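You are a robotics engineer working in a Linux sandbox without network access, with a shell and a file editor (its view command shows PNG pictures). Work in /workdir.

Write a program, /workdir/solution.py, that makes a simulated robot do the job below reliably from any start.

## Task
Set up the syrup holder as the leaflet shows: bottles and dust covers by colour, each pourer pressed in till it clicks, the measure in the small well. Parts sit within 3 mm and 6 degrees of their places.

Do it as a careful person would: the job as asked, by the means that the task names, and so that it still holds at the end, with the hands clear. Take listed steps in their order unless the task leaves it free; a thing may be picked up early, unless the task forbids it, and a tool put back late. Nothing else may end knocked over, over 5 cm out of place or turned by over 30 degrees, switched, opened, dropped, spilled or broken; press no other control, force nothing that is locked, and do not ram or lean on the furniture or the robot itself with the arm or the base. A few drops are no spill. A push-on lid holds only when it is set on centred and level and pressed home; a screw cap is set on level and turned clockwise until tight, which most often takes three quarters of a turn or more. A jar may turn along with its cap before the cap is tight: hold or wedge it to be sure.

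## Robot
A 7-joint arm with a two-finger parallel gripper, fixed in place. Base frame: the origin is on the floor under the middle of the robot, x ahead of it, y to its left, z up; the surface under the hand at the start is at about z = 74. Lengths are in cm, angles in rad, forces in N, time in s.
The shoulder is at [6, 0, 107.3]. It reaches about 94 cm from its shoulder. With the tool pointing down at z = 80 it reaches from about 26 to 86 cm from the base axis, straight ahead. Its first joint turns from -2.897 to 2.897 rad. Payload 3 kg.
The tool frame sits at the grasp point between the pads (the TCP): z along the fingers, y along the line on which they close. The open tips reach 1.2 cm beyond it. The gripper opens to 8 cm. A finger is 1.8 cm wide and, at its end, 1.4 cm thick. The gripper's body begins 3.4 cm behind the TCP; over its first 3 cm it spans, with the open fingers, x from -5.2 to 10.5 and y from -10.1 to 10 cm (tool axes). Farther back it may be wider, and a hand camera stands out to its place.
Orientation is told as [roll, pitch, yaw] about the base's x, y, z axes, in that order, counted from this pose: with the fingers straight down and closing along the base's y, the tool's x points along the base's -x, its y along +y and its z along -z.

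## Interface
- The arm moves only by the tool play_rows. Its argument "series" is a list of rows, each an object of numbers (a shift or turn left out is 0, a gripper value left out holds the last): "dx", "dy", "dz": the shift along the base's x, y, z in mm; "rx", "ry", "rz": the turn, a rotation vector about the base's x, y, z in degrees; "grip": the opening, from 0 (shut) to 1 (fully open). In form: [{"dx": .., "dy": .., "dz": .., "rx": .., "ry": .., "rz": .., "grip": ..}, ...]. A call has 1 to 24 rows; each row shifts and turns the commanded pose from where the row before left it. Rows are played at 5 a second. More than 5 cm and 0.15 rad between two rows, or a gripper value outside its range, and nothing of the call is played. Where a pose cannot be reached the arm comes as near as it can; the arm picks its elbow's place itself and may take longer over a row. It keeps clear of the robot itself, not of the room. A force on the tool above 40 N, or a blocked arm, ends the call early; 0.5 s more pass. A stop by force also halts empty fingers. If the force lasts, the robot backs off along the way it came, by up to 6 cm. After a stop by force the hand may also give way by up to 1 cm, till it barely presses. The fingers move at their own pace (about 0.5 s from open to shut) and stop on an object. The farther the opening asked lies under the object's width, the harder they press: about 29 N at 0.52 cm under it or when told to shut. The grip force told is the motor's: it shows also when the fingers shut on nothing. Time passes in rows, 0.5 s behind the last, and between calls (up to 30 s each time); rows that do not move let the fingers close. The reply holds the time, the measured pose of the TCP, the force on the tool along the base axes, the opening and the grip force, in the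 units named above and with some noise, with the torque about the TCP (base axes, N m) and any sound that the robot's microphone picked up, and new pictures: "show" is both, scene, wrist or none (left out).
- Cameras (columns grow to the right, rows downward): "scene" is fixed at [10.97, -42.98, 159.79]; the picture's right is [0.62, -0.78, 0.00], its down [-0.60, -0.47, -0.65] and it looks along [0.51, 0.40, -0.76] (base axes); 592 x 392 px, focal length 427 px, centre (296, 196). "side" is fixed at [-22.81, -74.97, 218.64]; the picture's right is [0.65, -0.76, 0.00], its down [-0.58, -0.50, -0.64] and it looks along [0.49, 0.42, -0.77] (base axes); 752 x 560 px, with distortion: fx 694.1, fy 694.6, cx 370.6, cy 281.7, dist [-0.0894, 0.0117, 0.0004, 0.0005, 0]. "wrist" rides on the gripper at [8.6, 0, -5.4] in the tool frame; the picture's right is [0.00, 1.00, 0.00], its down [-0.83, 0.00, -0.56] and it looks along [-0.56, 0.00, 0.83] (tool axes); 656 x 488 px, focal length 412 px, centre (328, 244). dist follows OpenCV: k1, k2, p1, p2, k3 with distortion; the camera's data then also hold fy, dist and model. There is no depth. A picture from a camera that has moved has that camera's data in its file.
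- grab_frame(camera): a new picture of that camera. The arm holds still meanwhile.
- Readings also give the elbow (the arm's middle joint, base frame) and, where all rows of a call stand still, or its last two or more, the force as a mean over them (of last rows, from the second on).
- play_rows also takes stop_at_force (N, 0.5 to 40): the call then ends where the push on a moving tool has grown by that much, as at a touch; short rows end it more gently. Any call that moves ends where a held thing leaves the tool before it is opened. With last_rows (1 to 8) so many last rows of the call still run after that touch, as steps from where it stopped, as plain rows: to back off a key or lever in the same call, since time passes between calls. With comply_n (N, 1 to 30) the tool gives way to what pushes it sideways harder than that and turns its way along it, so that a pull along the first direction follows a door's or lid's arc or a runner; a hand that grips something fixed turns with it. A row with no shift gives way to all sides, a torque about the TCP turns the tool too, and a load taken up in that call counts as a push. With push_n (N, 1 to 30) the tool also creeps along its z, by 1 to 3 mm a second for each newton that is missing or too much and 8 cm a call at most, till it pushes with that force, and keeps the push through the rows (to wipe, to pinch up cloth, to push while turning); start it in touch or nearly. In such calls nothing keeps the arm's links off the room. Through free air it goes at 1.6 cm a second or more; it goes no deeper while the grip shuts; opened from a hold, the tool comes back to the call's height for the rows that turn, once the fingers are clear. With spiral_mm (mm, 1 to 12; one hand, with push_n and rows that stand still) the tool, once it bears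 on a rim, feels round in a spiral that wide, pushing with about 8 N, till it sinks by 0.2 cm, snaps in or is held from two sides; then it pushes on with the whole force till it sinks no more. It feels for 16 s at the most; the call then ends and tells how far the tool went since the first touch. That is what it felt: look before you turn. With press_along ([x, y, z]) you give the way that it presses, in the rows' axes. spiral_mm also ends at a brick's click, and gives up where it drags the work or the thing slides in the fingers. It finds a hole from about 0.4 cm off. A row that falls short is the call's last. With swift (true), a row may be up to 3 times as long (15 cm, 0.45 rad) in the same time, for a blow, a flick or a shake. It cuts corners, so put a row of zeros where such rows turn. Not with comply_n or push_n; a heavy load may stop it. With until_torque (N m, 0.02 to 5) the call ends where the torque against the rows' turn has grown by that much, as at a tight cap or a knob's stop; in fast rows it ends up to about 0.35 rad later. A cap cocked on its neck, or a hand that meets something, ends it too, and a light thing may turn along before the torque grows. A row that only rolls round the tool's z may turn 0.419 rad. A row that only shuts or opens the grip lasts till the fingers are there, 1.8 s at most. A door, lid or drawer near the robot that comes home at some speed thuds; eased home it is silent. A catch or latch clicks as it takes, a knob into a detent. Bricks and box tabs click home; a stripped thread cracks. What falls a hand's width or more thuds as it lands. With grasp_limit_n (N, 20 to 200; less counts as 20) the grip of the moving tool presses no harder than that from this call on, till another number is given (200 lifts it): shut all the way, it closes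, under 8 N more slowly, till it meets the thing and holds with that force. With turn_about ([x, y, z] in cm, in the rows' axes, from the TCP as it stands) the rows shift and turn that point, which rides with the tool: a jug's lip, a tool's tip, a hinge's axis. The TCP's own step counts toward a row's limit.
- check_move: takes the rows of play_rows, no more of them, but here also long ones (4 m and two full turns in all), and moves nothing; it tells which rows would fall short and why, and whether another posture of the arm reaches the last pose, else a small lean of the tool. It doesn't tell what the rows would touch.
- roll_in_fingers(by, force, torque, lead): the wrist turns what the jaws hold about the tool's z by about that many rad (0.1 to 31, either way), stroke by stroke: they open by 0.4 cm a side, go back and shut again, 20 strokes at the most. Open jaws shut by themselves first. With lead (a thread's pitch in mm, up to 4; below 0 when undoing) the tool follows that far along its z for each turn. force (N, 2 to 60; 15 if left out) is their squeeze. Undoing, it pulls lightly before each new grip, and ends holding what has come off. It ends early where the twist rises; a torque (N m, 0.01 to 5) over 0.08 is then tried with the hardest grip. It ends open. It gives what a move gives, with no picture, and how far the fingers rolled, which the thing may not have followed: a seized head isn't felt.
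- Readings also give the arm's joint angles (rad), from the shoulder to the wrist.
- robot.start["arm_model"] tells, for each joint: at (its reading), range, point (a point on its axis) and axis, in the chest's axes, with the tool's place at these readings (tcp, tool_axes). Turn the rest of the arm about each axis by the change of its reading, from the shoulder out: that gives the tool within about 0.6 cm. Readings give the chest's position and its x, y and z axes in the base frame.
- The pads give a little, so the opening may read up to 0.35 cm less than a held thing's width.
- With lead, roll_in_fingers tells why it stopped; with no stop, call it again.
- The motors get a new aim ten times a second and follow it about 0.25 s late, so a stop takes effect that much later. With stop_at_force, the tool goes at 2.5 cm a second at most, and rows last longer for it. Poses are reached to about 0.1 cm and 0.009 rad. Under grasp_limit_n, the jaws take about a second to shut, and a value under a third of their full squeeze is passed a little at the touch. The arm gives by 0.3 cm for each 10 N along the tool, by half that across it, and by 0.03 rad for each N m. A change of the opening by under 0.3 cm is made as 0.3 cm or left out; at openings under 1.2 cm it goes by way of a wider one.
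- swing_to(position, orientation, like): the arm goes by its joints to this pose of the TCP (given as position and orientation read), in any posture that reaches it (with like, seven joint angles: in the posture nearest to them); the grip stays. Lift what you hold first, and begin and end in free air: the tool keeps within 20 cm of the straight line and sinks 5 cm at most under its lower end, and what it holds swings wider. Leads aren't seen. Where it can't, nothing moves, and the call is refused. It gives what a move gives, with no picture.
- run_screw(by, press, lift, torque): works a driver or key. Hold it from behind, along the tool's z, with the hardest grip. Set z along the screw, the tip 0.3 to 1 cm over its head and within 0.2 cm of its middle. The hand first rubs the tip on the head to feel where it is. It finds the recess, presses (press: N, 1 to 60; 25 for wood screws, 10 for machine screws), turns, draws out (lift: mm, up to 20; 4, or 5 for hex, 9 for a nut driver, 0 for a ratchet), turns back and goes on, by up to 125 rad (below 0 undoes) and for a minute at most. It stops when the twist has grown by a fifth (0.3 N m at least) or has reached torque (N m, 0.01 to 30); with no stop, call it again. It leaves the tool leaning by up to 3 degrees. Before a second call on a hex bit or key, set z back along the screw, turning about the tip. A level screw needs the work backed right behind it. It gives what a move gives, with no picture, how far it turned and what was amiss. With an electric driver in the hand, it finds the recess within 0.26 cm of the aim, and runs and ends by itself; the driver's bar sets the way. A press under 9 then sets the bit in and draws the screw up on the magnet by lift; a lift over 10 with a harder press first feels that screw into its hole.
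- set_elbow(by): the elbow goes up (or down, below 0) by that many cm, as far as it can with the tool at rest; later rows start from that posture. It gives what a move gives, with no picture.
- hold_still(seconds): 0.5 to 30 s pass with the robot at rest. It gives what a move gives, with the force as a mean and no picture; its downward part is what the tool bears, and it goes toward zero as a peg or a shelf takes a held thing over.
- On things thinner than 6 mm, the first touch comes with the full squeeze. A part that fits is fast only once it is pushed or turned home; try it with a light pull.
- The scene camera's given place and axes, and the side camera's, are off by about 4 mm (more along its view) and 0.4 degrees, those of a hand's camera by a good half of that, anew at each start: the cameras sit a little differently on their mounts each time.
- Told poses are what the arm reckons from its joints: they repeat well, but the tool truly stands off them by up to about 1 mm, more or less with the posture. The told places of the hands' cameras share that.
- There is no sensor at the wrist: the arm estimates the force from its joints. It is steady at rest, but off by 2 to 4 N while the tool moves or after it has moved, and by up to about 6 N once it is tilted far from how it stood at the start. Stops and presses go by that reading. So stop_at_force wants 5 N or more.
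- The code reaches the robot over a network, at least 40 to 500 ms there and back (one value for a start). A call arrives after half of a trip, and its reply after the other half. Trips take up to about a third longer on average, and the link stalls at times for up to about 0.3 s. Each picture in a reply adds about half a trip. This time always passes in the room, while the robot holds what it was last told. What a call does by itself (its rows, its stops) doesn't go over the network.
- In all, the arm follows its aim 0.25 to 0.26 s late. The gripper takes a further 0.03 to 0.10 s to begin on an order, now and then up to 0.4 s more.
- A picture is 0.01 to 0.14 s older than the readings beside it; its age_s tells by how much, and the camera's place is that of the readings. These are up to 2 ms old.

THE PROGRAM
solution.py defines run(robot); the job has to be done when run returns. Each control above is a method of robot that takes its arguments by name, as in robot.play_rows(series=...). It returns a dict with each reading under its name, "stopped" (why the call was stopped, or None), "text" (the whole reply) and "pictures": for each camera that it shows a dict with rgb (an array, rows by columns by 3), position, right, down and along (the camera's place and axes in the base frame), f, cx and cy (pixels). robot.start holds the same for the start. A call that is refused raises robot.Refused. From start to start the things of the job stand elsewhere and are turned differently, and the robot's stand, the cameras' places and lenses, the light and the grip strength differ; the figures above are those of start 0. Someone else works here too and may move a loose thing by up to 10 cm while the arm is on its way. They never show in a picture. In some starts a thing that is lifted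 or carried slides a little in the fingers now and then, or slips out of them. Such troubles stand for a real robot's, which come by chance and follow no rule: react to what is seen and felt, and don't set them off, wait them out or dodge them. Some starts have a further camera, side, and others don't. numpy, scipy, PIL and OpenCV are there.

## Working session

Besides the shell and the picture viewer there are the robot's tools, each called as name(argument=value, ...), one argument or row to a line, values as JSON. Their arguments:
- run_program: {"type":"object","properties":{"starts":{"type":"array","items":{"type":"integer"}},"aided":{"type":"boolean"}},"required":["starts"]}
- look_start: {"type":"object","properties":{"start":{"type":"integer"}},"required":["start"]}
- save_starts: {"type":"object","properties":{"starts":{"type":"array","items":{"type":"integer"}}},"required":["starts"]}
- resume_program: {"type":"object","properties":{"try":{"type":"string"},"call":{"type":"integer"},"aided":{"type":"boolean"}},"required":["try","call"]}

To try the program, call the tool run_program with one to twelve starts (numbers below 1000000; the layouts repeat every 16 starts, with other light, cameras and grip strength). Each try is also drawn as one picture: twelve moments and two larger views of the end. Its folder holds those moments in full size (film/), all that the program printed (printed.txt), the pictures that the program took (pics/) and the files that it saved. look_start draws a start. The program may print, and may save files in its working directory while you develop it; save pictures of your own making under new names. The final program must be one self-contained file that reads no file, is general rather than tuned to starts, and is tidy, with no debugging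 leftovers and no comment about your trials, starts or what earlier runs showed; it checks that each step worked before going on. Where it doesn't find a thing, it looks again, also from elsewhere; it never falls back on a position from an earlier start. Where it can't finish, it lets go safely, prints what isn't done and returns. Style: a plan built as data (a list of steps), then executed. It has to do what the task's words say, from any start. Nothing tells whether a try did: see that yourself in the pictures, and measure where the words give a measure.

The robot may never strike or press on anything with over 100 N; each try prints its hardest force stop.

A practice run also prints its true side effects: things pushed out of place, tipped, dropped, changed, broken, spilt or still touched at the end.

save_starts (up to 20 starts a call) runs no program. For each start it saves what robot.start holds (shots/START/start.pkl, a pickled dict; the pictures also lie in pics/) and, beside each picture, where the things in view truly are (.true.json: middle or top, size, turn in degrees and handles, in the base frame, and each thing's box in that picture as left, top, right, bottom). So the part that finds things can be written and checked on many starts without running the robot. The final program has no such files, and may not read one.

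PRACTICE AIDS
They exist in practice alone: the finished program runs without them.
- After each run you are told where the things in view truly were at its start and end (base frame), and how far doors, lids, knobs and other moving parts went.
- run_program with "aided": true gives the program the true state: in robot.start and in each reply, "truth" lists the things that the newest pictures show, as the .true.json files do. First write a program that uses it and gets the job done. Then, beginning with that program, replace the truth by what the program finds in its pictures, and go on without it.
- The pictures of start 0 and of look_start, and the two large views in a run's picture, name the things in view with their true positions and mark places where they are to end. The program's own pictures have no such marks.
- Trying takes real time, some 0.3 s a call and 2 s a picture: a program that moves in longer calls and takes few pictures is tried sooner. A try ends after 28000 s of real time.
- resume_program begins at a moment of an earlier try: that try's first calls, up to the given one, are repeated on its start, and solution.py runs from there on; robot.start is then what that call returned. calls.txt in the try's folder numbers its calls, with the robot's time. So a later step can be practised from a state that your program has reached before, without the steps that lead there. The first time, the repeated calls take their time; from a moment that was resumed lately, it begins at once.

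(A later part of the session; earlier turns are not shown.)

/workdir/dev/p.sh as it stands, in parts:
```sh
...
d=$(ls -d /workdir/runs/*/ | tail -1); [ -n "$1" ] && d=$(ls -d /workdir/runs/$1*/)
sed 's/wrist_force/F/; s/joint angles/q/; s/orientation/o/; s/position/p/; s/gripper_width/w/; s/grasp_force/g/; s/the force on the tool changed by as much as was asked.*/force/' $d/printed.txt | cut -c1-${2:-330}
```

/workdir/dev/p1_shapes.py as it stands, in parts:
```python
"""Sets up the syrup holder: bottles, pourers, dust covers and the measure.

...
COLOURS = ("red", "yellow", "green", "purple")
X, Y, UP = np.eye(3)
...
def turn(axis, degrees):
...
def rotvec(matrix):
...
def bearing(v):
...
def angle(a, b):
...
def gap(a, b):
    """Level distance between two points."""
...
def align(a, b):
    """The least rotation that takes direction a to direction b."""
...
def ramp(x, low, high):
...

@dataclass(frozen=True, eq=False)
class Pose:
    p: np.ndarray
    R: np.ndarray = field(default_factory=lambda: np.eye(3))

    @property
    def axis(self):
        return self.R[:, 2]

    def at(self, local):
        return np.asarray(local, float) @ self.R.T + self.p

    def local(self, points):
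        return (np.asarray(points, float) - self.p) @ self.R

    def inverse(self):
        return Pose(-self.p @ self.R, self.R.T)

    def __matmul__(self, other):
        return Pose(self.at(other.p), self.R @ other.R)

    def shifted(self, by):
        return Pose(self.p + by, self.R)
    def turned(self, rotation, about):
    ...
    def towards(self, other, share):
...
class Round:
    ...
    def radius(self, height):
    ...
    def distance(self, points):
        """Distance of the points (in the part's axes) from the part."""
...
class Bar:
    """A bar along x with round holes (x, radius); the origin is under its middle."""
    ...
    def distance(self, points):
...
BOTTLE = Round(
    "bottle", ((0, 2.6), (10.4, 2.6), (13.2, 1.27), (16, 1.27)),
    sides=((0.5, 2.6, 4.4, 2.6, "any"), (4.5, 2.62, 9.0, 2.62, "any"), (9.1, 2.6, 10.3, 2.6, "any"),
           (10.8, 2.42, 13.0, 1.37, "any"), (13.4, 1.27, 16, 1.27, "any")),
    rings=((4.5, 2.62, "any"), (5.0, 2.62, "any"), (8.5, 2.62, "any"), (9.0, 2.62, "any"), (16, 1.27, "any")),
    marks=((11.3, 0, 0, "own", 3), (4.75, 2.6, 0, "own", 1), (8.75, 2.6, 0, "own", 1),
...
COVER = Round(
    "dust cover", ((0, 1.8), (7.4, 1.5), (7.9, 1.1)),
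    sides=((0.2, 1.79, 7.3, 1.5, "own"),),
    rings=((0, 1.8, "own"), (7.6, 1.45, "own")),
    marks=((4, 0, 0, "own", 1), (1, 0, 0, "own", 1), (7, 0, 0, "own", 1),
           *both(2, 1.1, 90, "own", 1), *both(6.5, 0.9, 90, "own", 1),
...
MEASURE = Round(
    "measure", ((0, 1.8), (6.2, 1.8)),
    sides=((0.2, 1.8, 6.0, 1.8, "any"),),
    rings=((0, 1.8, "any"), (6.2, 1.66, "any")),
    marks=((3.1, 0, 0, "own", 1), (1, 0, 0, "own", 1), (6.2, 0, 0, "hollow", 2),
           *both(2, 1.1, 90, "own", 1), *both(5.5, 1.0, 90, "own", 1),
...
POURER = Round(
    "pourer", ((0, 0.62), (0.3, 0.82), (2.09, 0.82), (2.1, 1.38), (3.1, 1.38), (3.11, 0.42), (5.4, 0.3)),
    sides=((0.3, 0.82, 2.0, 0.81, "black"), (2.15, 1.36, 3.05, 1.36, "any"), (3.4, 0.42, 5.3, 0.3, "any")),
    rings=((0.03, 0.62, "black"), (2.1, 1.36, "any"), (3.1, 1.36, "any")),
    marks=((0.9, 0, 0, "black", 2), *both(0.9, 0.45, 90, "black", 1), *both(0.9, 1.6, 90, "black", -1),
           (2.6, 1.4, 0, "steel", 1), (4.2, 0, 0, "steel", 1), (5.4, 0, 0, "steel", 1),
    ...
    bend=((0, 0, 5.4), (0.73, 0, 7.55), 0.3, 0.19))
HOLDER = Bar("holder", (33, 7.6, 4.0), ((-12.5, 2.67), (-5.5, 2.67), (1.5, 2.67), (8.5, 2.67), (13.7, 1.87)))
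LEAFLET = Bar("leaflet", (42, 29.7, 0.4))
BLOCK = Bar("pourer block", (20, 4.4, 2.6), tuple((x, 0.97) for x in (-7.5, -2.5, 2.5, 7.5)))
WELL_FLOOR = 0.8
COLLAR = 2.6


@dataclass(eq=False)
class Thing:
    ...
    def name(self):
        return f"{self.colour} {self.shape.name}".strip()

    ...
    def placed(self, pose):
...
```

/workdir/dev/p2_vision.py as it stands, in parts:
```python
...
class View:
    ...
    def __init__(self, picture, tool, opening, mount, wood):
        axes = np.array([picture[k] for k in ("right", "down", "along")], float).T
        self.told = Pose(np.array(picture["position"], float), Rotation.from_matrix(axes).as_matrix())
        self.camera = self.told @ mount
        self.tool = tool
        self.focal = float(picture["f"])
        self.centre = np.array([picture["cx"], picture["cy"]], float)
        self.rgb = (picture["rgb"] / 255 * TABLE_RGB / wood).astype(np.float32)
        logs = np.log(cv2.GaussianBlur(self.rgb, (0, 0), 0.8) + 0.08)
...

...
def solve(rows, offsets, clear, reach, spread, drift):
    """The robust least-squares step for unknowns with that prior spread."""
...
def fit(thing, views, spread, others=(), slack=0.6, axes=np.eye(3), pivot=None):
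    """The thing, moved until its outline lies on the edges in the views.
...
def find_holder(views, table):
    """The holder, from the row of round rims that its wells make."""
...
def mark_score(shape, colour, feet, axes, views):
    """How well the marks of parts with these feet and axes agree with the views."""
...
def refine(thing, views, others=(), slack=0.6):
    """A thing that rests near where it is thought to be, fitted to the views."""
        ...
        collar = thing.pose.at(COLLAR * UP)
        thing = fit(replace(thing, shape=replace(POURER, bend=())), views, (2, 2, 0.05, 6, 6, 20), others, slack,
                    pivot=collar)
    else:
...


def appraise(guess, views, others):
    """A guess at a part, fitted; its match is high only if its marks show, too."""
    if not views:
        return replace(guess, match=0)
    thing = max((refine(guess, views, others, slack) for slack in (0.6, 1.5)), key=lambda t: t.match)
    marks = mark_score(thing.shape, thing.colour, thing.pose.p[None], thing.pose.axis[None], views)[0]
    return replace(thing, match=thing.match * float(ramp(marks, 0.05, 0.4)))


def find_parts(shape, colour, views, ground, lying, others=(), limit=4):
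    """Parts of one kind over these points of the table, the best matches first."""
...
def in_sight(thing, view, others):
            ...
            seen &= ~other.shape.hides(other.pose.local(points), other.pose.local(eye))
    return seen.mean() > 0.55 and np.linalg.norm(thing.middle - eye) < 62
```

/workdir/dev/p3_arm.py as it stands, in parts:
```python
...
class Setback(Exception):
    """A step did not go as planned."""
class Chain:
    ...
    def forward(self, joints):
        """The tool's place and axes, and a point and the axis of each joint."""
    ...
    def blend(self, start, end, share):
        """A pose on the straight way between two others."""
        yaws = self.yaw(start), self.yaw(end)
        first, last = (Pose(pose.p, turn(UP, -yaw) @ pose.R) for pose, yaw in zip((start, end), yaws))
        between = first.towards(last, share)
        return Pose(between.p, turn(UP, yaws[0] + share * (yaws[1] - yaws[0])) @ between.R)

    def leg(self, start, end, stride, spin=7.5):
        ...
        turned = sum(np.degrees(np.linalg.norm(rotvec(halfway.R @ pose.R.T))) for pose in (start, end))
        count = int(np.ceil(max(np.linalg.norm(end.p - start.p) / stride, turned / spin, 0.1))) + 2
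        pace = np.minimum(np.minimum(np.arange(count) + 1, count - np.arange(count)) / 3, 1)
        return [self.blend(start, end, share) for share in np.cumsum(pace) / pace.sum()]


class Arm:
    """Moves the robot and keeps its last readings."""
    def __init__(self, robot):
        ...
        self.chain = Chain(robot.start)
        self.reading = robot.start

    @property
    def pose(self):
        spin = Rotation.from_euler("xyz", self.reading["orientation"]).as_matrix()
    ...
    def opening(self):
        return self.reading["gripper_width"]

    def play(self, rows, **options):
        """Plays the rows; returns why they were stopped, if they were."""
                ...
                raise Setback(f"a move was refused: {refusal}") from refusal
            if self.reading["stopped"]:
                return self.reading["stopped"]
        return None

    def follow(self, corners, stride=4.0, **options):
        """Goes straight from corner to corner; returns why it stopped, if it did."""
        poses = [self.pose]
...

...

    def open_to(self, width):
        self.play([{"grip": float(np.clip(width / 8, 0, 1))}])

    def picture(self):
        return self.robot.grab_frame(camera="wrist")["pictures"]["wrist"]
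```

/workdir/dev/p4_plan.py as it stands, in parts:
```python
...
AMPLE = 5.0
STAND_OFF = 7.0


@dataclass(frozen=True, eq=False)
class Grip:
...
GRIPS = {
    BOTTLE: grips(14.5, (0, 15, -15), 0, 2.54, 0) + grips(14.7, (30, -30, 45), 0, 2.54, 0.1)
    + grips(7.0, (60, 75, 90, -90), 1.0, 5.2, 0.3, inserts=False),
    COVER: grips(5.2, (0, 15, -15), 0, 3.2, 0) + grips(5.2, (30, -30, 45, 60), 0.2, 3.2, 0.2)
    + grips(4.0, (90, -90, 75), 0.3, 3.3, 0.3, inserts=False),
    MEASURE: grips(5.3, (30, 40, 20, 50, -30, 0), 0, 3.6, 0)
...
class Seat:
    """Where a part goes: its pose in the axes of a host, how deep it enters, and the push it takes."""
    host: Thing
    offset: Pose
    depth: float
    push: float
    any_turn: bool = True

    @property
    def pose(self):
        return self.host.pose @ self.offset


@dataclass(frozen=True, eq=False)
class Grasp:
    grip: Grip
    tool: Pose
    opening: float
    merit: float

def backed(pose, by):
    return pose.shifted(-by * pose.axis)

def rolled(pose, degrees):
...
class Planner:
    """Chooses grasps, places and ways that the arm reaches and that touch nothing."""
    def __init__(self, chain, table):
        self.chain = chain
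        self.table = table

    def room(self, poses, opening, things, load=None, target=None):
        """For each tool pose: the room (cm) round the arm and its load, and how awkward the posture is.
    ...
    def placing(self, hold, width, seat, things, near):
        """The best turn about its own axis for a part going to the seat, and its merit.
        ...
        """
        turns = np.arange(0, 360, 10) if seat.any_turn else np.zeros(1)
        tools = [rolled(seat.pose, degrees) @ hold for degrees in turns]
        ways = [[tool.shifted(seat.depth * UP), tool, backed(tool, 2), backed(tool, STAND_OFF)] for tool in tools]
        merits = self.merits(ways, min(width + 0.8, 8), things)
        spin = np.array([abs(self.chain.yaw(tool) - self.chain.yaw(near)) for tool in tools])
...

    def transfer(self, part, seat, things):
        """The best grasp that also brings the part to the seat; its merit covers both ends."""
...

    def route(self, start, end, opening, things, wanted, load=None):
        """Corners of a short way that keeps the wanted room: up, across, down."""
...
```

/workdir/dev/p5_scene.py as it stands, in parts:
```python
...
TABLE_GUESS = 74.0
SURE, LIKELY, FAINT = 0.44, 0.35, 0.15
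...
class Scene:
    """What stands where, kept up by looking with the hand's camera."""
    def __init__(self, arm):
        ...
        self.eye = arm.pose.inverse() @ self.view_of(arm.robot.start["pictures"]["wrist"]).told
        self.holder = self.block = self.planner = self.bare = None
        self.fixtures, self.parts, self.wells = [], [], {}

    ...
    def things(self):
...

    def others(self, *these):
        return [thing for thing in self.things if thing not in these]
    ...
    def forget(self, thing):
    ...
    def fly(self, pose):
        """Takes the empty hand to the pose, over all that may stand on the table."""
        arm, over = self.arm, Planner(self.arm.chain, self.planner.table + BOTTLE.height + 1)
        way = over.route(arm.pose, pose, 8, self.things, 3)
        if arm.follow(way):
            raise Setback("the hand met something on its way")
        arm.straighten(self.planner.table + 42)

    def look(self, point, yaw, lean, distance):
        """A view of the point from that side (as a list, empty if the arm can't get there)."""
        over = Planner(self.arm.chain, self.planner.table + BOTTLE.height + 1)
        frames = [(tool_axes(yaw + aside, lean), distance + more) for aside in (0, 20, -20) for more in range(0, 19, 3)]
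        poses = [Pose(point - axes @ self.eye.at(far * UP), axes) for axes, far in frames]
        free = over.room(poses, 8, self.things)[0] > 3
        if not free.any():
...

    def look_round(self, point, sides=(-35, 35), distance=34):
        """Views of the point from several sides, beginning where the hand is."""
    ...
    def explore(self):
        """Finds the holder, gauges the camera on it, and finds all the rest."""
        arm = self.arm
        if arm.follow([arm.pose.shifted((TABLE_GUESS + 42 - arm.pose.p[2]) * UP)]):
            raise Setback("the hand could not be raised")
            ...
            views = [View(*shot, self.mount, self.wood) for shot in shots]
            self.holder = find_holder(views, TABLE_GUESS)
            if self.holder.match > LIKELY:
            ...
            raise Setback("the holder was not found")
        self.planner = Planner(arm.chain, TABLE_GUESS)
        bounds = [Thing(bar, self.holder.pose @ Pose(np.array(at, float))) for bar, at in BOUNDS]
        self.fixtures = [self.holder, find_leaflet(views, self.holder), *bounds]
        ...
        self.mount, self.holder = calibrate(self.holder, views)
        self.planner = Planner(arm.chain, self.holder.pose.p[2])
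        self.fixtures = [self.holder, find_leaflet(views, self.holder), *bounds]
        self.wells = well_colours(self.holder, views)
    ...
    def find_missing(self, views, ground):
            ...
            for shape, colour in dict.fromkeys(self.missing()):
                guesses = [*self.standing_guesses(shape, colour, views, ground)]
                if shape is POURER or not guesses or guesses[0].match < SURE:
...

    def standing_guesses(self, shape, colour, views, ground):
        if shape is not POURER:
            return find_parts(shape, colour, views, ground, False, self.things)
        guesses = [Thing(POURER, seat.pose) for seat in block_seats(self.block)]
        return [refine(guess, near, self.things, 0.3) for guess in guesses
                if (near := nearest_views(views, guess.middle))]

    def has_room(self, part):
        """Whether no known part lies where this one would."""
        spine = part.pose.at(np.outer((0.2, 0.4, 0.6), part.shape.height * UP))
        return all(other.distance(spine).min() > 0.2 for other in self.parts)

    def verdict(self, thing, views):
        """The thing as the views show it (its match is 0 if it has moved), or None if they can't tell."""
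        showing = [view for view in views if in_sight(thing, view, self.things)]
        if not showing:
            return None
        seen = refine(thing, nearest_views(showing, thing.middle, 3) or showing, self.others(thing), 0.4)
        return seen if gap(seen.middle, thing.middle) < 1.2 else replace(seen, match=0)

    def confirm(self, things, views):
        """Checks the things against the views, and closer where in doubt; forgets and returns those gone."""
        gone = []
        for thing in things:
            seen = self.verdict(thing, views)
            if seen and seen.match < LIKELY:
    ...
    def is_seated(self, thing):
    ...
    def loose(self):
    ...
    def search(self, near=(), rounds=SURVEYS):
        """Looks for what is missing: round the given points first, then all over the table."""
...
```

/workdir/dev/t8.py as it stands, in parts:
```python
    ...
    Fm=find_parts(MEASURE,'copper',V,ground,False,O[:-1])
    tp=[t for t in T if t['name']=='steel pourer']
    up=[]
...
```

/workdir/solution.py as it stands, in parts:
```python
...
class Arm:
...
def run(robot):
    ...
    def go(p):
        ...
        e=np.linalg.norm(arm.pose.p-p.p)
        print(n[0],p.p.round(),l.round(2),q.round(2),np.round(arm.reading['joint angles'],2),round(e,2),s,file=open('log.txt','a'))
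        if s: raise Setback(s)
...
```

View /workdir/v/a.png

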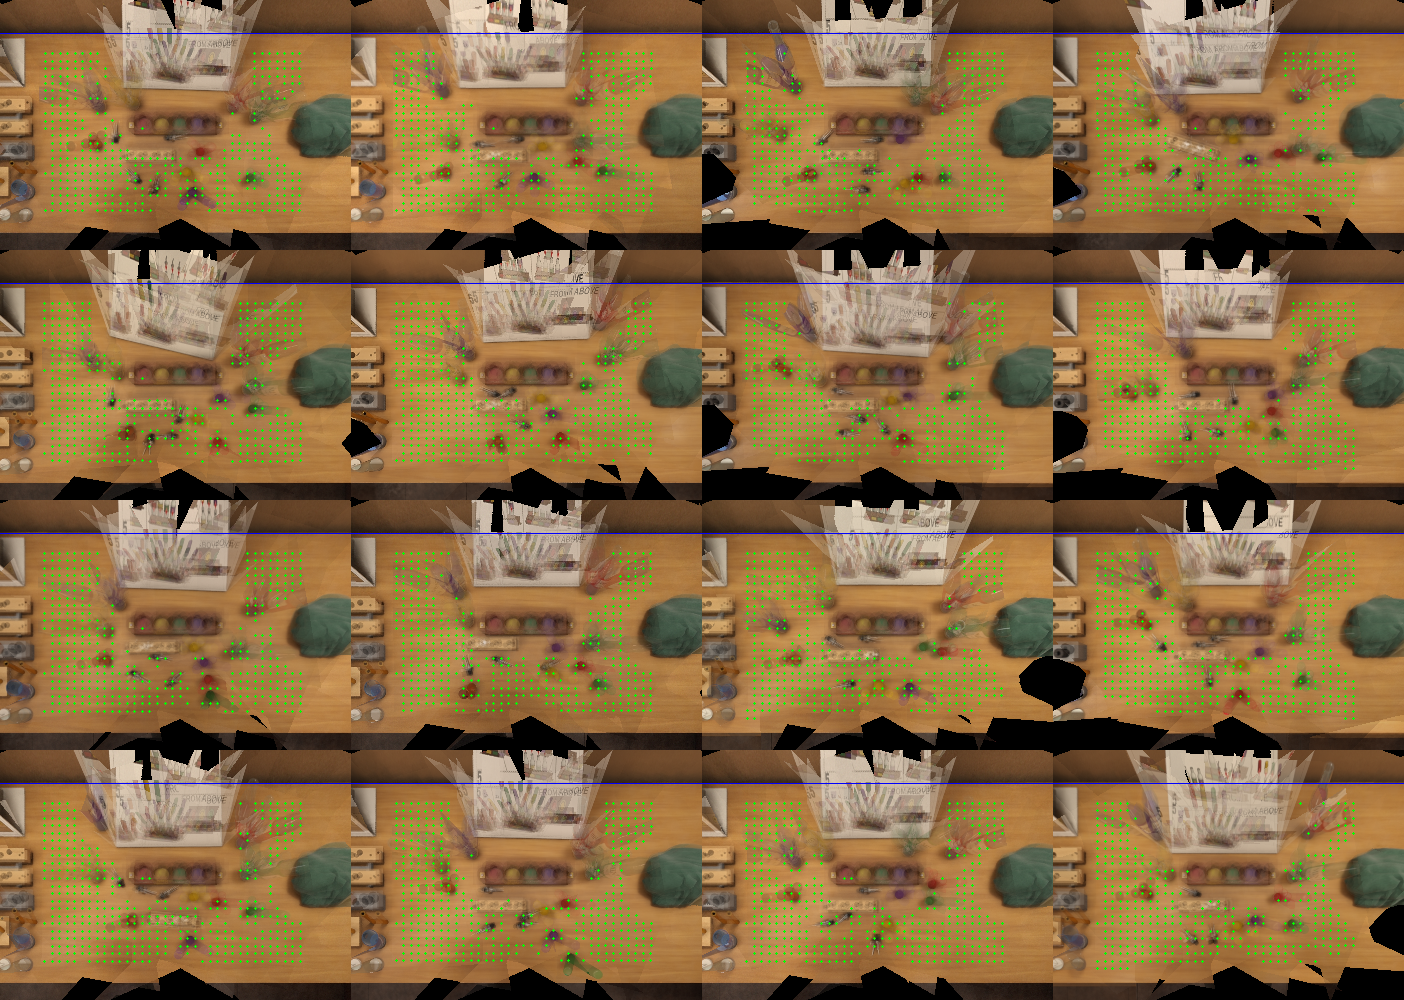

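```bash
cd /workdir; python3 - <<'E'
s=open('dev/p1_shapes.py').read()
s=s.replace('''HOLDER = Bar(''','''STRAIGHT_PART = replace(POURER, bend=())
HOLDER = Bar(''')
open('dev/p1_shapes.py','w').write(s)

s=open('dev/p2_vision.py').read()
s=s.replace("replace(thing, shape=replace(POURER, bend=())), views, (2, 2, 0.05, 6, 6, 20), others, slack,\n                    pivot=collar)","replace(thing, shape=STRAIGHT_PART), views, (2, 2, 0.05, 6, 6, 20), others, slack, pivot=collar)")
s=s.replace('''def appraise(''','''def fit_held(part, view, others):
    """The part as it sits in the fingers, where it may have slid or swivelled."""
    tool = view.tool
    plain = replace(part, shape=STRAIGHT_PART) if part.shape is POURER else part
    slides = [tool.R @ (x, 0, z) for x in (0, -0.7, 0.7) for z in (0, -0.7, 0.7)]
    poses = [part.pose.shifted(slide) for slide in (*slides, -1.4 * part.pose.axis, -2.1 * part.pose.axis)]
    poses += [part.pose.turned(turn(tool.R[:, 1], swivel), tool.p) for swivel in (10, -10, 22, -22, 36, -36)]
    fits = [fit(plain.placed(pose), [view], (0.3, 0.03, 0.3, 0.5, 4, 0.5), others, 0.4, tool.R, tool.p)
            for pose in poses]
    best = max(fits, key=lambda thing: thing.match + 0.03 * (thing is fits[0]))
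    return replace(best, shape=part.shape)


def appraise(''')
open('dev/p2_vision.py','w').write(s)

s=open('dev/p3_arm.py').read()
s=s.replace('''        """A pose on the straight way between two others."""
        yaws = self.yaw(start), self.yaw(end)
        first, last = (Pose(pose.p, turn(UP, -yaw) @ pose.R) for pose, yaw in zip((start, end), yaws))
        between = first.towards(last, share)
        return Pose(between.p, turn(UP, yaws[0] + share * (yaws[1] - yaws[0])) @ between.R)
''','''        """A pose on the way between two others, which bends round the shoulder."""
        shoulder, ends = self.points[0], (start, end)
        yaws, sides = [self.yaw(pose) for pose in ends], [bearing(pose.p - shoulder) for pose in ends]
        first, last = (Pose(turn(UP, -side) @ (pose.p - shoulder), turn(UP, -yaw) @ pose.R)
                       for pose, yaw, side in zip(ends, yaws, sides))
        between = first.towards(last, share)
        yaw, side = (np.interp(share, (0, 1), pair) for pair in (yaws, sides))
        return Pose(shoulder + turn(UP, side) @ between.p, turn(UP, yaw) @ between.R)
''')
s=s.replace('''        count = int(np.ceil(max(np.linalg.norm(end.p - start.p) / stride, turned / spin, 0.1))) + 2
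''','''        length = sum(np.linalg.norm(halfway.p - pose.p) for pose in (start, end))
        count = int(np.ceil(max(length / stride, turned / spin, 0.1))) + 2
''')
s=s.replace('''        self.reading = robot.start

''','''        self.reading = robot.start
        self.sounds = ""

''')
s=s.replace('''            if self.reading["stopped"]:
                return self.reading["stopped"]
        return None
''','''            self.sounds += str(self.reading.get("heard") or "")
            if self.reading["stopped"]:
                return self.reading["stopped"]
        return None
''')
s=s.replace('''        """Goes straight from corner to corner; returns why it stopped, if it did."""''','''        """Goes from corner to corner; returns why it stopped, if it did."""''')
s=s.replace('''    def open_to(''','''    def travel(self, corners, stride=4.0):
        """Follows a way that should be free, and keeps the elbow up."""
        if stopped := self.follow(corners, stride):
            raise Setback(stopped)
        joints = np.array([self.reading["joint angles"], self.chain.solve([self.pose])[0][0]])
        elbow, upright = self.chain.forward(joints)[2][:, 3, 2]
        if upright - elbow > 2:
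            self.reading = self.robot.set_elbow(by=float(upright - elbow))

    def open_to(''')
open('dev/p3_arm.py','w').write(s)

s=open('dev/p4_plan.py').read()
s=s.replace('''STAND_OFF = 7.0
''','''STAND_OFF = 7.0
HOVER = 2.0
GOOD = 1.15
''')
s=s.replace('''    """Where a part goes: its pose in the axes of a host, how deep it enters, and the push it takes."""
    host: Thing
    offset: Pose
    depth: float
    push: float
    any_turn: bool = True
''','''    """Where a part goes: its pose in the axes of a host, and how deep it enters.

    sway: how far off the middle it goes down the first half; clicks: whether it has to be pressed in.
    """
    host: Thing
    offset: Pose
    depth: float = 0.0
    sway: np.ndarray = field(default_factory=lambda: np.zeros(3))
    clicks: bool = False
''')
s=s.replace('''        return self.host.pose @ self.offset

''','''        return self.host.pose @ self.offset

    def takes(self, part, within):
        """Whether the part is in the seat, or no farther over it than that."""
        off = part.pose.p - self.pose.p
        return np.hypot(*off[:2]) < 0.8 and abs(off[2]) < within and angle(part.pose.axis, self.pose.axis) < 12

''')
s=s.replace('''        turns = np.arange(0, 360, 10) if seat.any_turn else np.zeros(1)
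''','''        turns = np.arange(0, 360, 10) if seat.pose.axis[2] > 0.9 else np.zeros(1)
''')
s=s.replace('''        ways = [[tool.shifted(seat.depth * UP), tool, backed(tool, 2), backed(tool, STAND_OFF)] for tool in tools]
''','''        ways = [[tool.shifted((seat.depth + HOVER) * UP), tool, backed(tool, 2), backed(tool, STAND_OFF)]
                for tool in tools]
''')
a=s.index('    def transfer('); b=s.index('    def route(')
s=s[:a]+'''    def ease(self, part, things):
        """The merit of the best grasp of the part, wherever it may have to go."""
        grasps = (self.grasp(part, grip, things) for grip in GRIPS[part.shape])
        return max(grasp.merit - grasp.grip.cost * (grasp.merit > 0.5) for grasp in grasps)

    def transfer(self, part, seats, others):
        """The best grasp that also brings the part to one of the seats; its merit covers both ends."""
        best = Transfer(part, None, None, -AMPLE)
        for grip in GRIPS[part.shape]:
            within = [seat for seat in seats if grip.inserts or not seat.depth]
            if within and best.merit < 1.7 - grip.cost:
                grasp = self.grasp(part, grip, [*others, part])
                hold = part.pose.inverse() @ grasp.tool
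                for seat in within:
                    if grasp.merit > max(best.merit + grip.cost + 0.01, 0):
                        merit = min(grasp.merit, self.placing(hold, grip.width, seat, others, grasp.tool)[1])
                        merit = max(merit - grip.cost, 0.01) if merit > 0 else merit
                        best = max(best, Transfer(part, grasp, seat, merit), key=lambda option: option.merit)
        return best

'''+s[b:]
s=s.replace('''def backed(''','''@dataclass(frozen=True, eq=False)
class Transfer:
    part: Thing
    grasp: Grasp
    seat: Seat
    merit: float


def backed(''')
open('dev/p4_plan.py','w').write(s)

s=open('dev/p5_scene.py').read()
s=s.replace('''        arm, over = self.arm, Planner(self.arm.chain, self.planner.table + BOTTLE.height + 1)
        way = over.route(arm.pose, pose, 8, self.things, 3)
        if arm.follow(way):
            raise Setback("the hand met something on its way")
        arm.straighten(self.planner.table + 42)
''','''        self.arm.travel(self.aloft.route(self.arm.pose, pose, self.arm.opening, self.things, 3))
        if self.arm.opening < 7:
            self.arm.open_to(8)
''')
s=s.replace('''        over = Planner(self.arm.chain, self.planner.table + BOTTLE.height + 1)
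''','')
s=s.replace('over.room(','self.aloft.room(')
s=s.replace('''        self.holder = self.block = self.planner = self.bare = None
''','''        self.table = TABLE_GUESS
        self.holder = self.block = self.bare = None
''')
s=s.replace('''    def others(self''','''    @property
    def planner(self):
        return Planner(self.arm.chain, self.table)

    @property
    def aloft(self):
        """A planner that keeps the hand over anything that may have been put on the table unseen."""
        return Planner(self.arm.chain, self.table + BOTTLE.height + 1)

    def others(self''')
s=s.replace('''        self.planner = Planner(arm.chain, TABLE_GUESS)
''','')
s=s.replace('''        self.planner = Planner(arm.chain, self.holder.pose.p[2])
''','''        self.table = self.holder.pose.p[2]
''')
s=s.replace('self.planner.table','self.table').replace('(TABLE_GUESS + 4','(self.table + 4').replace('find_holder(views, TABLE_GUESS)','find_holder(views, self.table)')
s=s.replace('''        if arm.follow([arm.pose.shifted((self.table + 42 - arm.pose.p[2]) * UP)]):
            raise Setback("the hand could not be raised")
''','''        arm.travel([arm.pose.shifted((self.table + 42 - arm.pose.p[2]) * UP)])
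''')
a=s.index('    def standing_guesses'); b=s.index('    def has_room')
s=s[:a]+'''    def standing_guesses(self, shape, colour, views, ground):
        """Where such a part may stand upright, on the table or in a seat; the best match first."""
        found = find_parts(shape, colour, views, ground, False, self.things) if shape is not POURER else []
        for seat in self.niches(shape):
            guess = Thing(shape, seat.pose, colour)
            seen = self.verdict(guess, views)
            if seen and seat.takes(seen, 1):
                found.append(seen if shape is POURER else with_marks(seen, views))
        return sorted(found, key=lambda thing: -thing.match)

    def well(self, x):
        return Seat(self.holder, Pose(np.array([x, 0, WELL_FLOOR])), HOLDER.height - WELL_FLOOR)

    def block_holes(self):
        return [Seat(self.block, Pose(np.array([x, 0, 0.5])), 2.1) for x, _ in BLOCK.holes if self.block]

    def niches(self, shape):
        """The seats in which a part of this shape may have come to stand."""
        bottles = [part for part in self.parts if part.shape is BOTTLE and self.is_seated(part)]
        if shape is POURER:
            return self.block_holes() + [Seat(bottle, Pose((POURER_SEAT + 0.5) * UP)) for bottle in bottles]
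        wells = [self.well(x) for x, radius in HOLDER.holes if radius > shape.radius(0)]
        return wells + [Seat(bottle, Pose(COVER_SEAT * UP)) for bottle in bottles if shape is COVER]

'''+s[b:]
s=s.replace("guesses = [*self.standing_guesses(shape, colour, views, ground)]","guesses = self.standing_guesses(shape, colour, views, ground)")
s=s.replace('''        spine = part.pose.at(np.outer((0.2, 0.4, 0.6), part.shape.height * UP))
        return all(other.distance(spine).min() > 0.2 for other in self.parts)
''','''        spine = part.pose.at(np.outer((0.2, 0.4, 0.6), part.shape.height * UP))
        rivals = [other for other in self.parts if other.shape is part.shape or not self.is_seated(other)]
        return all(other.distance(spine).min() > 0.2 for other in rivals)
''')
s=s.replace('''        return seen.mean() > 0.55''','''        return seen.mean() > 0.55''')
open('dev/p5_scene.py','w').write(s)

s=open('dev/p2_vision.py').read()
s=s.replace('''    thing = max((refine(guess, views, others, slack) for slack in (0.6, 1.5)), key=lambda t: t.match)
    marks = mark_score(thing.shape, thing.colour, thing.pose.p[None], thing.pose.axis[None], views)[0]
    return replace(thing, match=thing.match * float(ramp(marks, 0.05, 0.4)))
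''','''    return with_marks(max((refine(guess, views, others, slack) for slack in (0.6, 1.5)), key=lambda t: t.match), views)
''')
s=s.replace('''def appraise(guess, views, others):
    """A guess at a part, fitted; its match is high only if its marks show, too."""
''','''def with_marks(part, views):
    """The part, with a match that is high only if its marks show, too."""
    marks = mark_score(part.shape, part.colour, part.pose.p[None], part.pose.axis[None], views)[0]
    return replace(part, match=part.match * float(ramp(marks, 0.05, 0.4)))


def appraise(guess, views, others):
    """A rough guess at a part, fitted and weighed."""
''')
open('dev/p2_vision.py','w').write(s)
s=open('dev/p1_shapes.py').read()
s=s.replace('''COLLAR = 2.6
''','''COLLAR = 2.6
POURER_SEAT, COVER_SEAT = 13.9, 15.0  # of their feet, over the bottle's
''')
open('dev/p1_shapes.py','w').write(s)
E
cat > dev/p6_hand.py <<'E'
# ---------------------------------------------------------------- handling

class Hand:
    """Carries out one transfer, checking each stage by sight and touch."""

    def __init__(self, scene, transfer):
        self.scene, self.arm, self.planner = scene, scene.arm, scene.planner
        self.part, self.grasp, self.seat = transfer.part, transfer.grasp, transfer.seat
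        self.others = scene.others(self.part)
        self.hold = None

    def carry_out(self):
        """Returns whether the part is home; whatever happens, the hand ends empty."""
        origin = Seat(self.scene.holder, self.scene.holder.pose.inverse() @ self.part.pose,
                      2.1 * (self.part.shape is POURER and self.part.tilt < 10))
        try:
            self.pick()
            return self.put(self.seat)
        except Setback:
            if self.hold and self.arm.opening > 0.3:
                self.put_back(origin)
            raise

    def pick(self):
        arm, part, grasp = self.arm, self.part, self.grasp
        arm.open_to(grasp.opening)
        arm.travel(self.planner.route(arm.pose, backed(grasp.tool, STAND_OFF), grasp.opening, self.scene.things, 4))
        seen = refine(part, [self.scene.view()], self.others, 0.5)
        if seen.match < LIKELY or gap(seen.middle, part.middle) > 1:
            raise Setback(f"the {part.name} is not where it was")
        tool = grasp.tool.turned(align(part.pose.axis, seen.pose.axis), part.middle).shifted(seen.middle - part.middle)
        part.pose = seen.pose
        arm.follow([backed(tool, STAND_OFF - 2), backed(tool, 1)], 0.5, stop_at_force=9) or arm.follow(
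            [tool], 0.25, stop_at_force=9)
        if np.linalg.norm(arm.pose.p - tool.p) < 0.35:
            arm.open_to(0)
            if abs(arm.opening + 0.08 - grasp.grip.width) < 0.3:
                self.hold = part.pose.inverse() @ tool
                return
        arm.open_to(grasp.opening)
        arm.follow([backed(arm.pose, STAND_OFF)], 1.0)
        raise Setback(f"the fingers did not close on the {part.name}")

    def move(self, corners, stride, **options):
        """Moves with the part; returns whether a touch ended the move."""
        stopped = self.arm.follow(corners, stride, **options)
        self.part.pose = self.arm.pose @ self.hold.inverse()
        if self.arm.opening < 0.3 or "left the tool" in (stopped or ""):
            self.hold = None
            raise Setback(f"the {self.part.name} slipped out")
        if stopped and not options:
            raise Setback(stopped)
        return bool(stopped)

    def inspect(self):
        """Sees how the part sits in the fingers; returns the view."""
        view = self.scene.view()
        seen = fit_held(self.part, view, self.others)
        if seen.match > FAINT:
            self.part.pose = seen.pose
            self.hold = seen.pose.inverse() @ view.tool
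        return view

    def put(self, seat):
        if not seat.takes(self.part, 1):
            self.move([self.arm.pose.shifted(1.5 * UP)], 0.75)
            self.inspect()
        for attempt in range(5):
            if not seat.takes(self.part, 1):
                seat, goal = self.line_up(seat)
                self.lower(seat, goal, feel=attempt > 1)
            if seat.takes(self.part, 1):
                self.arm.sounds = ""
                touched = self.press(seat)
                self.inspect()
                if touched and seat.takes(self.part, 1 if seat.clicks else 0.5):
                    home = "snap" in self.arm.sounds or seat.takes(self.part, 0.2) or not seat.clicks
                    self.release(seat, home)
                    return home
            if not seat.takes(self.part, 1):
                self.move([self.arm.pose.shifted(1.0 * UP)], 0.5)
        raise Setback(f"the {self.part.name} would not go in")

    def line_up(self, seat):
        """Brings the part just over the seat; returns the seat as seen from there and the part's goal."""
        arm, part, degrees = self.arm, self.part, None
        for looks in range(5):
            if degrees is None or angle(part.pose.axis, seat.pose.axis) > 8:
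                degrees, merit = self.planner.placing(self.hold, arm.opening, seat, self.others, arm.pose)
                if merit <= 0:
                    raise Setback(f"the {part.name} can't be set in as it is held")
            goal = rolled(seat.pose, degrees)
            over = goal.shifted((seat.depth + HOVER) * UP)
            off = max(np.linalg.norm(over.at(point) - part.pose.at(point)) for point in (0 * UP, self.hold.p, 5 * X))
            if off > 3:
                load = part.placed(self.hold.inverse())
                self.move(self.planner.route(arm.pose, over @ self.hold, arm.opening, self.others, 2.5, load), 2.5)
            else:
                self.move([over @ self.hold], 0.7)
            if looks and off < 0.5:
                break
            view = self.inspect()
            if seat.depth:
                host = fit(seat.host, [view], (0.05, 0.05, 0.02, 0, 0, 0.1), [*self.others, part], 0.25)
                if host.match > LIKELY and gap(host.middle, seat.host.middle) < 0.4:
                    seat = replace(seat, host=host)
        return seat, goal

    def lower(self, seat, goal, feel):
        """Lowers the part almost home; with feel, it circles on a rim that it meets."""
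        tool = goal @ self.hold
        way = [tool.shifted(0.7 * UP)]
        if seat.sway.any():
            way[:0] = [tool.shifted(seat.sway + (seat.depth + 1) * UP), tool.shifted(seat.sway + 3.4 * UP),
                       tool.shifted(2.6 * UP)]
        if self.move(way, 0.3, stop_at_force=6):
            self.inspect()
            if feel and not seat.takes(self.part, 1):
                self.arm.play([{}] * 4, push_n=8, spiral_mm=4, press_along=[0, 0, -1])
                self.move([self.arm.pose], 0.3)
                self.inspect()

    def press(self, seat):
        """Pushes the part down until it bears, and on until it clicks if it should; returns whether it bears."""
        for force in (15, 20, 26, 32) if seat.clicks else (7,):
            way_down = self.part.pose.p[2] - seat.pose.p[2] + 0.4 + 0.03 * force
            touched = self.move([self.arm.pose.shifted(-max(way_down, 0.6) * UP)], 0.12, stop_at_force=force)
            if "snap" in self.arm.sounds:
                return True
        return touched

    def release(self, seat, home=True):
        arm, part = self.arm, self.part
        arm.open_to(arm.opening + 0.9)
        self.hold = None
        arm.follow([backed(arm.pose, STAND_OFF)], 1.0)
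        if seat.pose.axis[2] > 0.9:
            foot = seat.pose.p if home else np.r_[seat.pose.p[:2], part.pose.p[2]]
            part.pose = Pose(foot, align(part.pose.axis, UP) @ part.pose.R)
        else:
            part.pose = seat.pose
        seen = refine(part, [self.scene.view()], self.others, 0.4)
        if seen.match < LIKELY:
            raise Setback(f"the {part.name} did not stay as it was put")
        part.pose = Pose(part.pose.p, seen.pose.R) if seat.depth else seen.pose

    def put_back(self, origin):
        """Sets the part down where it came from or, failing that, on what is under it."""
        try:
            self.put(origin)
        except Setback:
            if self.hold:
                self.arm.follow([self.arm.pose.shifted(-30 * UP)], 0.4, stop_at_force=7)
                self.arm.open_to(self.arm.opening + 0.9)
                self.arm.follow([backed(self.arm.pose, STAND_OFF)], 1.0)
E
cat > dev/p7_job.py <<'E'
# --------------------------------------------------------------------- job

@dataclass(frozen=True)
class Step:
    """One part to be seated; the colour is that of the well, or the measure's own."""
    shape: Round
    colour: str

    def __str__(self):
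        return f"pourer in the {self.colour} bottle" if self.shape is POURER else f"{self.colour} {self.shape.name}"


# The leaflet's order; steps of one kind may come in any order among themselves.
PLAN = [*(Step(BOTTLE, colour) for colour in COLOURS),
        *(Step(POURER, colour) for colour in COLOURS),
        *(Step(COVER, colour) for colour in COLOURS),
        Step(MEASURE, "copper")]
MOST_MOVES, MOST_SETBACKS = 70, 6


class Job:
    """Works through the plan, choosing each move from what the scene holds."""

    def __init__(self, robot):
        self.scene = Scene(Arm(robot))
        self.clicked = set()
        self.setbacks = dict.fromkeys(PLAN, 0)
        self.early_moves = 7

    def seat(self, step):
        """Where the step's part goes, supposing that all under it is in place."""
        scene = self.scene
        if step.shape is MEASURE:
            return scene.well(HOLDER.holes[-1][0])
        well = scene.well(scene.wells[step.colour])
        if step.shape is BOTTLE:
            return well
        bottle = self.occupant(Step(BOTTLE, step.colour)) or Thing(BOTTLE, well.pose, step.colour)
        if step.shape is POURER:
            return Seat(bottle, Pose(POURER_SEAT * UP), 2.1, clicks=True)
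        pourer = self.occupant(Step(POURER, step.colour))
        return Seat(bottle, Pose(COVER_SEAT * UP), 6.5, sway=0.35 * (pourer.pose.R[:, 0] if pourer else X))

    def candidates(self, step):
        return [part for part in self.scene.parts if part.shape is step.shape and part.colour in (step.colour, "")]

    def occupant(self, step):
        return next((part for part in self.candidates(step) if self.seat(step).takes(part, 1)), None)

    def is_done(self, step):
        return bool(self.occupant(step)) and (step.shape is not POURER or step in self.clicked)

    def free_parts(self, step):
        """The parts that could serve for the step."""
        if self.occupant(step):
            return [self.occupant(step)]
        taken = [self.occupant(other) for other in PLAN if other.shape is step.shape]
        return [part for part in self.candidates(step) if part not in taken]

    def next_steps(self):
        """The open steps of the earliest kind that can be tried."""
        steps = [step for step in PLAN if not self.is_done(step) and self.setbacks[step] < MOST_SETBACKS
                 and self.free_parts(step)
                 and all(self.is_done(under) for under in PLAN[:PLAN.index(step)] if under.colour == step.colour)]
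        return [step for step in steps if step.shape is steps[0].shape]

    def once_bottles_are_in(self):
        """The things as they will stand when the pourers' turn comes."""
        return [thing.placed(self.seat(Step(BOTTLE, thing.colour)).pose) if thing.shape is BOTTLE else thing
                for thing in self.scene.things]

    def rests(self, part):
        """Free places to set the part down, the roomy and near ones first."""
        scene, others = self.scene, self.scene.others(part)
        if part.shape is POURER and part.tilt < 10:
            holes = [hole for hole in scene.block_holes() if not any(hole.takes(p, 1) for p in scene.parts)]
            yield from ([hole] for hole in sorted(holes, key=lambda hole: -gap(hole.pose.p, part.middle)))
            return
        spots, front = scene.bare, scene.holder.pose.at((0, -18, 0))
        score = np.min([np.minimum(other.distance(spots + UP), 12) for other in others], 0)
        score -= 0.1 * np.linalg.norm(spots - part.middle, axis=1) + 0.1 * np.linalg.norm(spots - front, axis=1)
        for _ in range(8):
            spot = spots[score.argmax()]
            score[np.linalg.norm(spots - spot, axis=1) < 8] = -np.inf
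            poses = [Pose(spot)] * (part.shape is not POURER)
            if part.tilt > 25:
                moved = part.pose.shifted((spot - part.middle) * (1, 1, 0))
                poses += [moved.turned(turn(UP, degrees), spot) for degrees in range(0, 360, 45)]
            yield [Seat(scene.holder, scene.holder.pose.inverse() @ pose) for pose in poses]

    def set_aside(self, part, seat=None, later=()):
        """A transfer to a free place; with a seat, to one from where that is easy among the later things."""
        planner, others = self.scene.planner, self.scene.others(part)
        later = [thing for thing in later if thing is not part]
        best = Transfer(part, None, None, -AMPLE)
        for rests in self.rests(part):
            if seat:
                merits = [planner.transfer(part.placed(rest.pose), [seat], later).merit for rest in rests]
                rests = [rests[i] for i in np.argsort(merits)[::-1] if merits[i] > max(GOOD, max(merits) - 0.2)]
            option = planner.transfer(part, rests, others)
            best = max(best, option, key=lambda transfer: transfer.merit)
            if best.merit > 0.8:
                break
        return best

    def unblock(self, part):
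        """A transfer that takes away a part which keeps the fingers from this one."""
        scene, planner = self.scene, self.scene.planner
        near = sorted((other for other in scene.parts if other is not part and not scene.is_seated(other)),
                      key=lambda other: gap(other.middle, part.middle))
        wanted = max(planner.ease(part, scene.things), 0) + 0.2
        for count in range(1, min(len(near), 6) + 1):
            if planner.ease(part, scene.others(*near[:count])) > wanted:
                return self.set_aside(near[count - 1])
        return Transfer(part, None, None, -AMPLE)

    def make_ready(self, part, seat, later):
        """A transfer that makes the part easier to take to the seat: of itself, or of what is in its way."""
        ease = self.scene.planner.ease(part, self.scene.things)
        option = self.set_aside(part, seat, later) if ease > 0 else Transfer(part, None, None, -AMPLE)
        return option if option.merit > 0.8 else max(option, self.unblock(part), key=lambda t: t.merit)

    def early_move(self):
        """A transfer that frees a pourer which the seated bottles would wall in, if there is one."""
        scene, later = self.scene, self.once_bottles_are_in()
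        fixed = [thing for thing in later if thing not in scene.parts]
        for part in scene.parts:
            if part.shape is POURER and part.tilt > 25 and gap(part.middle, scene.holder.middle) < 30:
                ease = scene.planner.ease(part, [*fixed, part])
                if ease < GOOD and ease < scene.planner.ease(part, [*scene.others(*scene.parts), part]) - 0.1:
                    option = self.make_ready(part, self.seat(Step(POURER, COLOURS[1])), later)
                    if option.merit > 0:
                        return option
        return None

    def choose(self, steps):
        """The next transfer, and the step that it serves."""
        scene, options = self.scene, []
        if steps[0].shape is BOTTLE and self.early_moves:
            option = self.early_move()
            self.early_moves = self.early_moves - 1 if option else 0
            if option:
                return option, steps[0]
        steps = sorted(steps, key=self.setbacks.get)
        for step in steps[:1] if steps[0].shape is POURER else steps:
            for part in self.free_parts(step):
                options.append((scene.planner.transfer(part, [self.seat(step)], scene.others(part)), step))
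                if options[-1][0].merit > GOOD:
                    return options[-1]
        for option, step in sorted(options, key=lambda pair: -scene.planner.ease(pair[0].part, scene.things)):
            if not self.occupant(step):
                options.append((self.make_ready(option.part, self.seat(step), scene.things), step))
                if options[-1][0].merit > max(option.merit, 0.8):
                    return options[-1]
        return max(options, key=lambda pair: pair[0].merit)

    def advance(self, steps):
        """Makes one move, unless a look beforehand shows that something has been moved."""
        scene = self.scene
        transfer, step = self.choose(steps)
        part = transfer.part
        try:
            if transfer.merit <= 0:
                raise Setback(f"the {part.name} can't be reached")
            views = scene.look_round(part.middle)
            if gone := scene.confirm(dict.fromkeys([part, *scene.loose()]), views):
                return scene.search([thing.middle for thing in gone])
            seen = scene.verdict(part, views)
            if seen and seen.match > LIKELY:
                part.pose = seen.pose
            fresh = scene.planner.transfer(part, [transfer.seat], scene.others(part))
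            if fresh.merit <= 0:
                raise Setback(f"the {part.name} can't be reached")
            if Hand(scene, fresh).carry_out() and transfer.seat.clicks:
                self.clicked.add(step)
            elif transfer.seat.clicks:
                self.setbacks[step] += 1
        except Setback as setback:
            print(f"{step}: {setback}; looking again")
            self.setbacks[step] += 1
            scene.forget(part)
            scene.search([part.middle])

    def holds_good(self):
        """Looks at the holder once more; returns whether all is as thought."""
        scene = self.scene
        views = scene.look_round(scene.holder.pose.at(12 * UP), (-40, 0, 40), 45)
        missing = len(scene.missing())
        gone = scene.confirm([part for part in scene.parts if part.shape is not POURER], views)
        scene.search([part.middle for part in gone])
        return not gone and len(scene.missing()) == missing

    def work(self):
        self.scene.explore()
        for _ in range(MOST_MOVES):
            if steps := self.next_steps():
                self.advance(steps)
            elif self.holds_good():
                return


def run(robot):
    job = Job(robot)
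    try:
        job.work()
    except Setback as setback:
        print(f"Stopped: {setback}")
    undone = [str(step) for step in PLAN if not job.scene.wells or not job.is_done(step)]
    print("Not done: " + ", ".join(undone) if undone else "The syrup holder is set up.")
E
cat > dev/x_log.py <<'E'


# ======== development logging
import pickle, time, traceback
np.set_printoptions(precision=2,suppress=True,linewidth=200)
_S={'n':0,'truth':[],'robot':None,'t0':time.time(),'views':[]}
def LOG(*a):
    with open('log.txt','a') as f: print(f"[{_S['n']}]",*a,file=f)
class _Spy:
    def __init__(s,r): s._r=r; s.start=r.start; s.Refused=r.Refused
    def __getattr__(s,k):
        f=getattr(s._r,k)
        def g(**kw):
            r=f(**kw); _S['n']+=1
            if 'truth' in r and k=='grab_frame': _S['truth']=r['truth']
            if k=='set_elbow': LOG('elbow',kw,np.array(r['joint angles']))
            if r.get('stopped') or r.get('heard'): LOG('   ~',k,{a:b for a,b in kw.items() if a!='series'},r.get('position'),r.get('wrist_force'),'w',r.get('gripper_width'),'heard',r.get('heard'),str(r.get('stopped'))[:48])
            return r
        return g
def _tr(t):
    key={'bottle':t.colour+' syrup','dust cover':t.colour+' dust','measure':'thimble','pourer':'steel pourer'}.get(t.shape.name,'?')
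    c=t.pose.at(3.8*UP) if t.shape.name=='pourer' else t.middle
    L=[x for x in _S['truth'] if key in x['name']]
    if not L: return ''
    x=min(L,key=lambda x:np.linalg.norm(np.array(x['centre'])-c))
    return f"err {c-x['centre']} tilt {x['tilt']}"
def _d(t): return f"{t.name} {t.pose.p} tilt {t.tilt:.1f} m {t.match:.2f} {_tr(t)}"
def _wrap(owner,name,after=None,before=None):
    f=getattr(owner,name) if not isinstance(owner,dict) else owner[name]
    def g(*a,**k):
        if before: before(*a,**k)
        r=f(*a,**k)
        if after: after(r,*a,**k)
        return r
    if isinstance(owner,dict): owner[name]=g
    else: setattr(owner,name,g)
def _pack(t): return (t.shape.name,t.colour,t.pose.p,t.pose.R)
def _view(v,sc):
    _S['views'].append(dict(n=_S['n'],tool=(v.tool.p,v.tool.R),opening=sc.arm.opening,mount=(sc.mount.p,sc.mount.R),wood=sc.wood,things=[_pack(t) for t in sc.things],truth=_S['truth'],joints=sc.arm.reading['joint angles']))
_wrap(Scene,'view',_view)
_wrap(Scene,'explore',lambda r,s:[LOG('holder',s.holder.pose.p,round(s.holder.match,2),s.mount.p,np.degrees(rotvec(s.mount.R)),'missing',s.missing() and [(a.name,b) for a,b in s.missing()],'t',round(time.time()-_S['t0'])),LOG(' '.join(f'{t.name}:{t.match:.2f}' for t in s.things))])
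_wrap(Scene,'search',lambda r,s,*a,**k:LOG('searched; missing',[(a.name,b) for a,b in s.missing()],bool(s.block),[ _d(t) for t in s.parts[-1:]]))
_wrap(Scene,'confirm',lambda r,s,*a:r and LOG('GONE',[_d(t) for t in r]))
_wrap(Scene,'look_round',None,lambda s,p,sides=None,*a:sides and LOG('look_round',p,sides))
_wrap(Job,'choose',lambda r,j,st:LOG('== choose',r[1],'|',_d(r[0].part),'merit',round(r[0].merit,2),'seat',r[0].seat and (r[0].seat.pose.p,r[0].seat.depth),'t',round(time.time()-_S['t0']),'clock',j.scene.arm.reading['clock']))
_wrap(Hand,'pick',lambda r,h:LOG('picked',_d(h.part),'w',h.arm.opening,'q',np.array(h.arm.reading['joint angles'])),lambda h:LOG('grip',GRIPS[h.part.shape].index(h.grasp.grip),'merit',round(h.grasp.merit,2),'open',h.grasp.opening))
_wrap(globals(),'fit_held',lambda r,p,v,o:LOG('  held',_d(r),'shift',v.tool.R.T@(r.pose.p-p.pose.p),'turn',round(angle(r.pose.axis,p.pose.axis),1)))
_wrap(Hand,'line_up',lambda r,h,s:LOG('  lined up; host shift',r[0].pose.p-s.pose.p,round(r[0].host.match,2)))
_wrap(Hand,'press',lambda r,h,s:LOG('  pressed',r,'off',h.part.pose.p-s.pose.p))
_wrap(Hand,'release',lambda r,h,s,*a:LOG('released',_d(h.part)),lambda h,s,*a:LOG('  seated off',h.part.pose.p-s.pose.p,round(h.part.tilt,1)))
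_print=print
def print(*a,**k):
    if not k: LOG('PRINT',*a)
    _print(*a,**k)
_run=run
def run(robot):
    try: _run(_Spy(robot))
    except Exception: LOG(traceback.format_exc()); _print(traceback.format_exc()[-600:])
    LOG('end t',round(time.time()-_S['t0']))
    pickle.dump(_S['views'],open('views.pkl','wb'))
E
cat > dev/build.sh <<'E'
#!/bin/bash
cd /workdir/dev
{ cat p1_shapes.py; for f in p2_vision p3_arm p4_plan p5_scene p6_hand p7_job; do echo; echo; cat $f.py; done; } | python3 -c "
import sys,re
s=sys.stdin.read(); s=re.sub(r'\n{4,}','\n\n\n',s); sys.stdout.write(s.rstrip()+'\n')" > all.py
if [ "$1" = final ]; then cp all.py ../solution.py; else cat all.py x_log.py > ../solution.py; fi
cd ..; python3 -c "import solution" && wc -l solution.py
E
chmod +x dev/build.sh; dev/build.sh
```

```text
1739 solution.py
```

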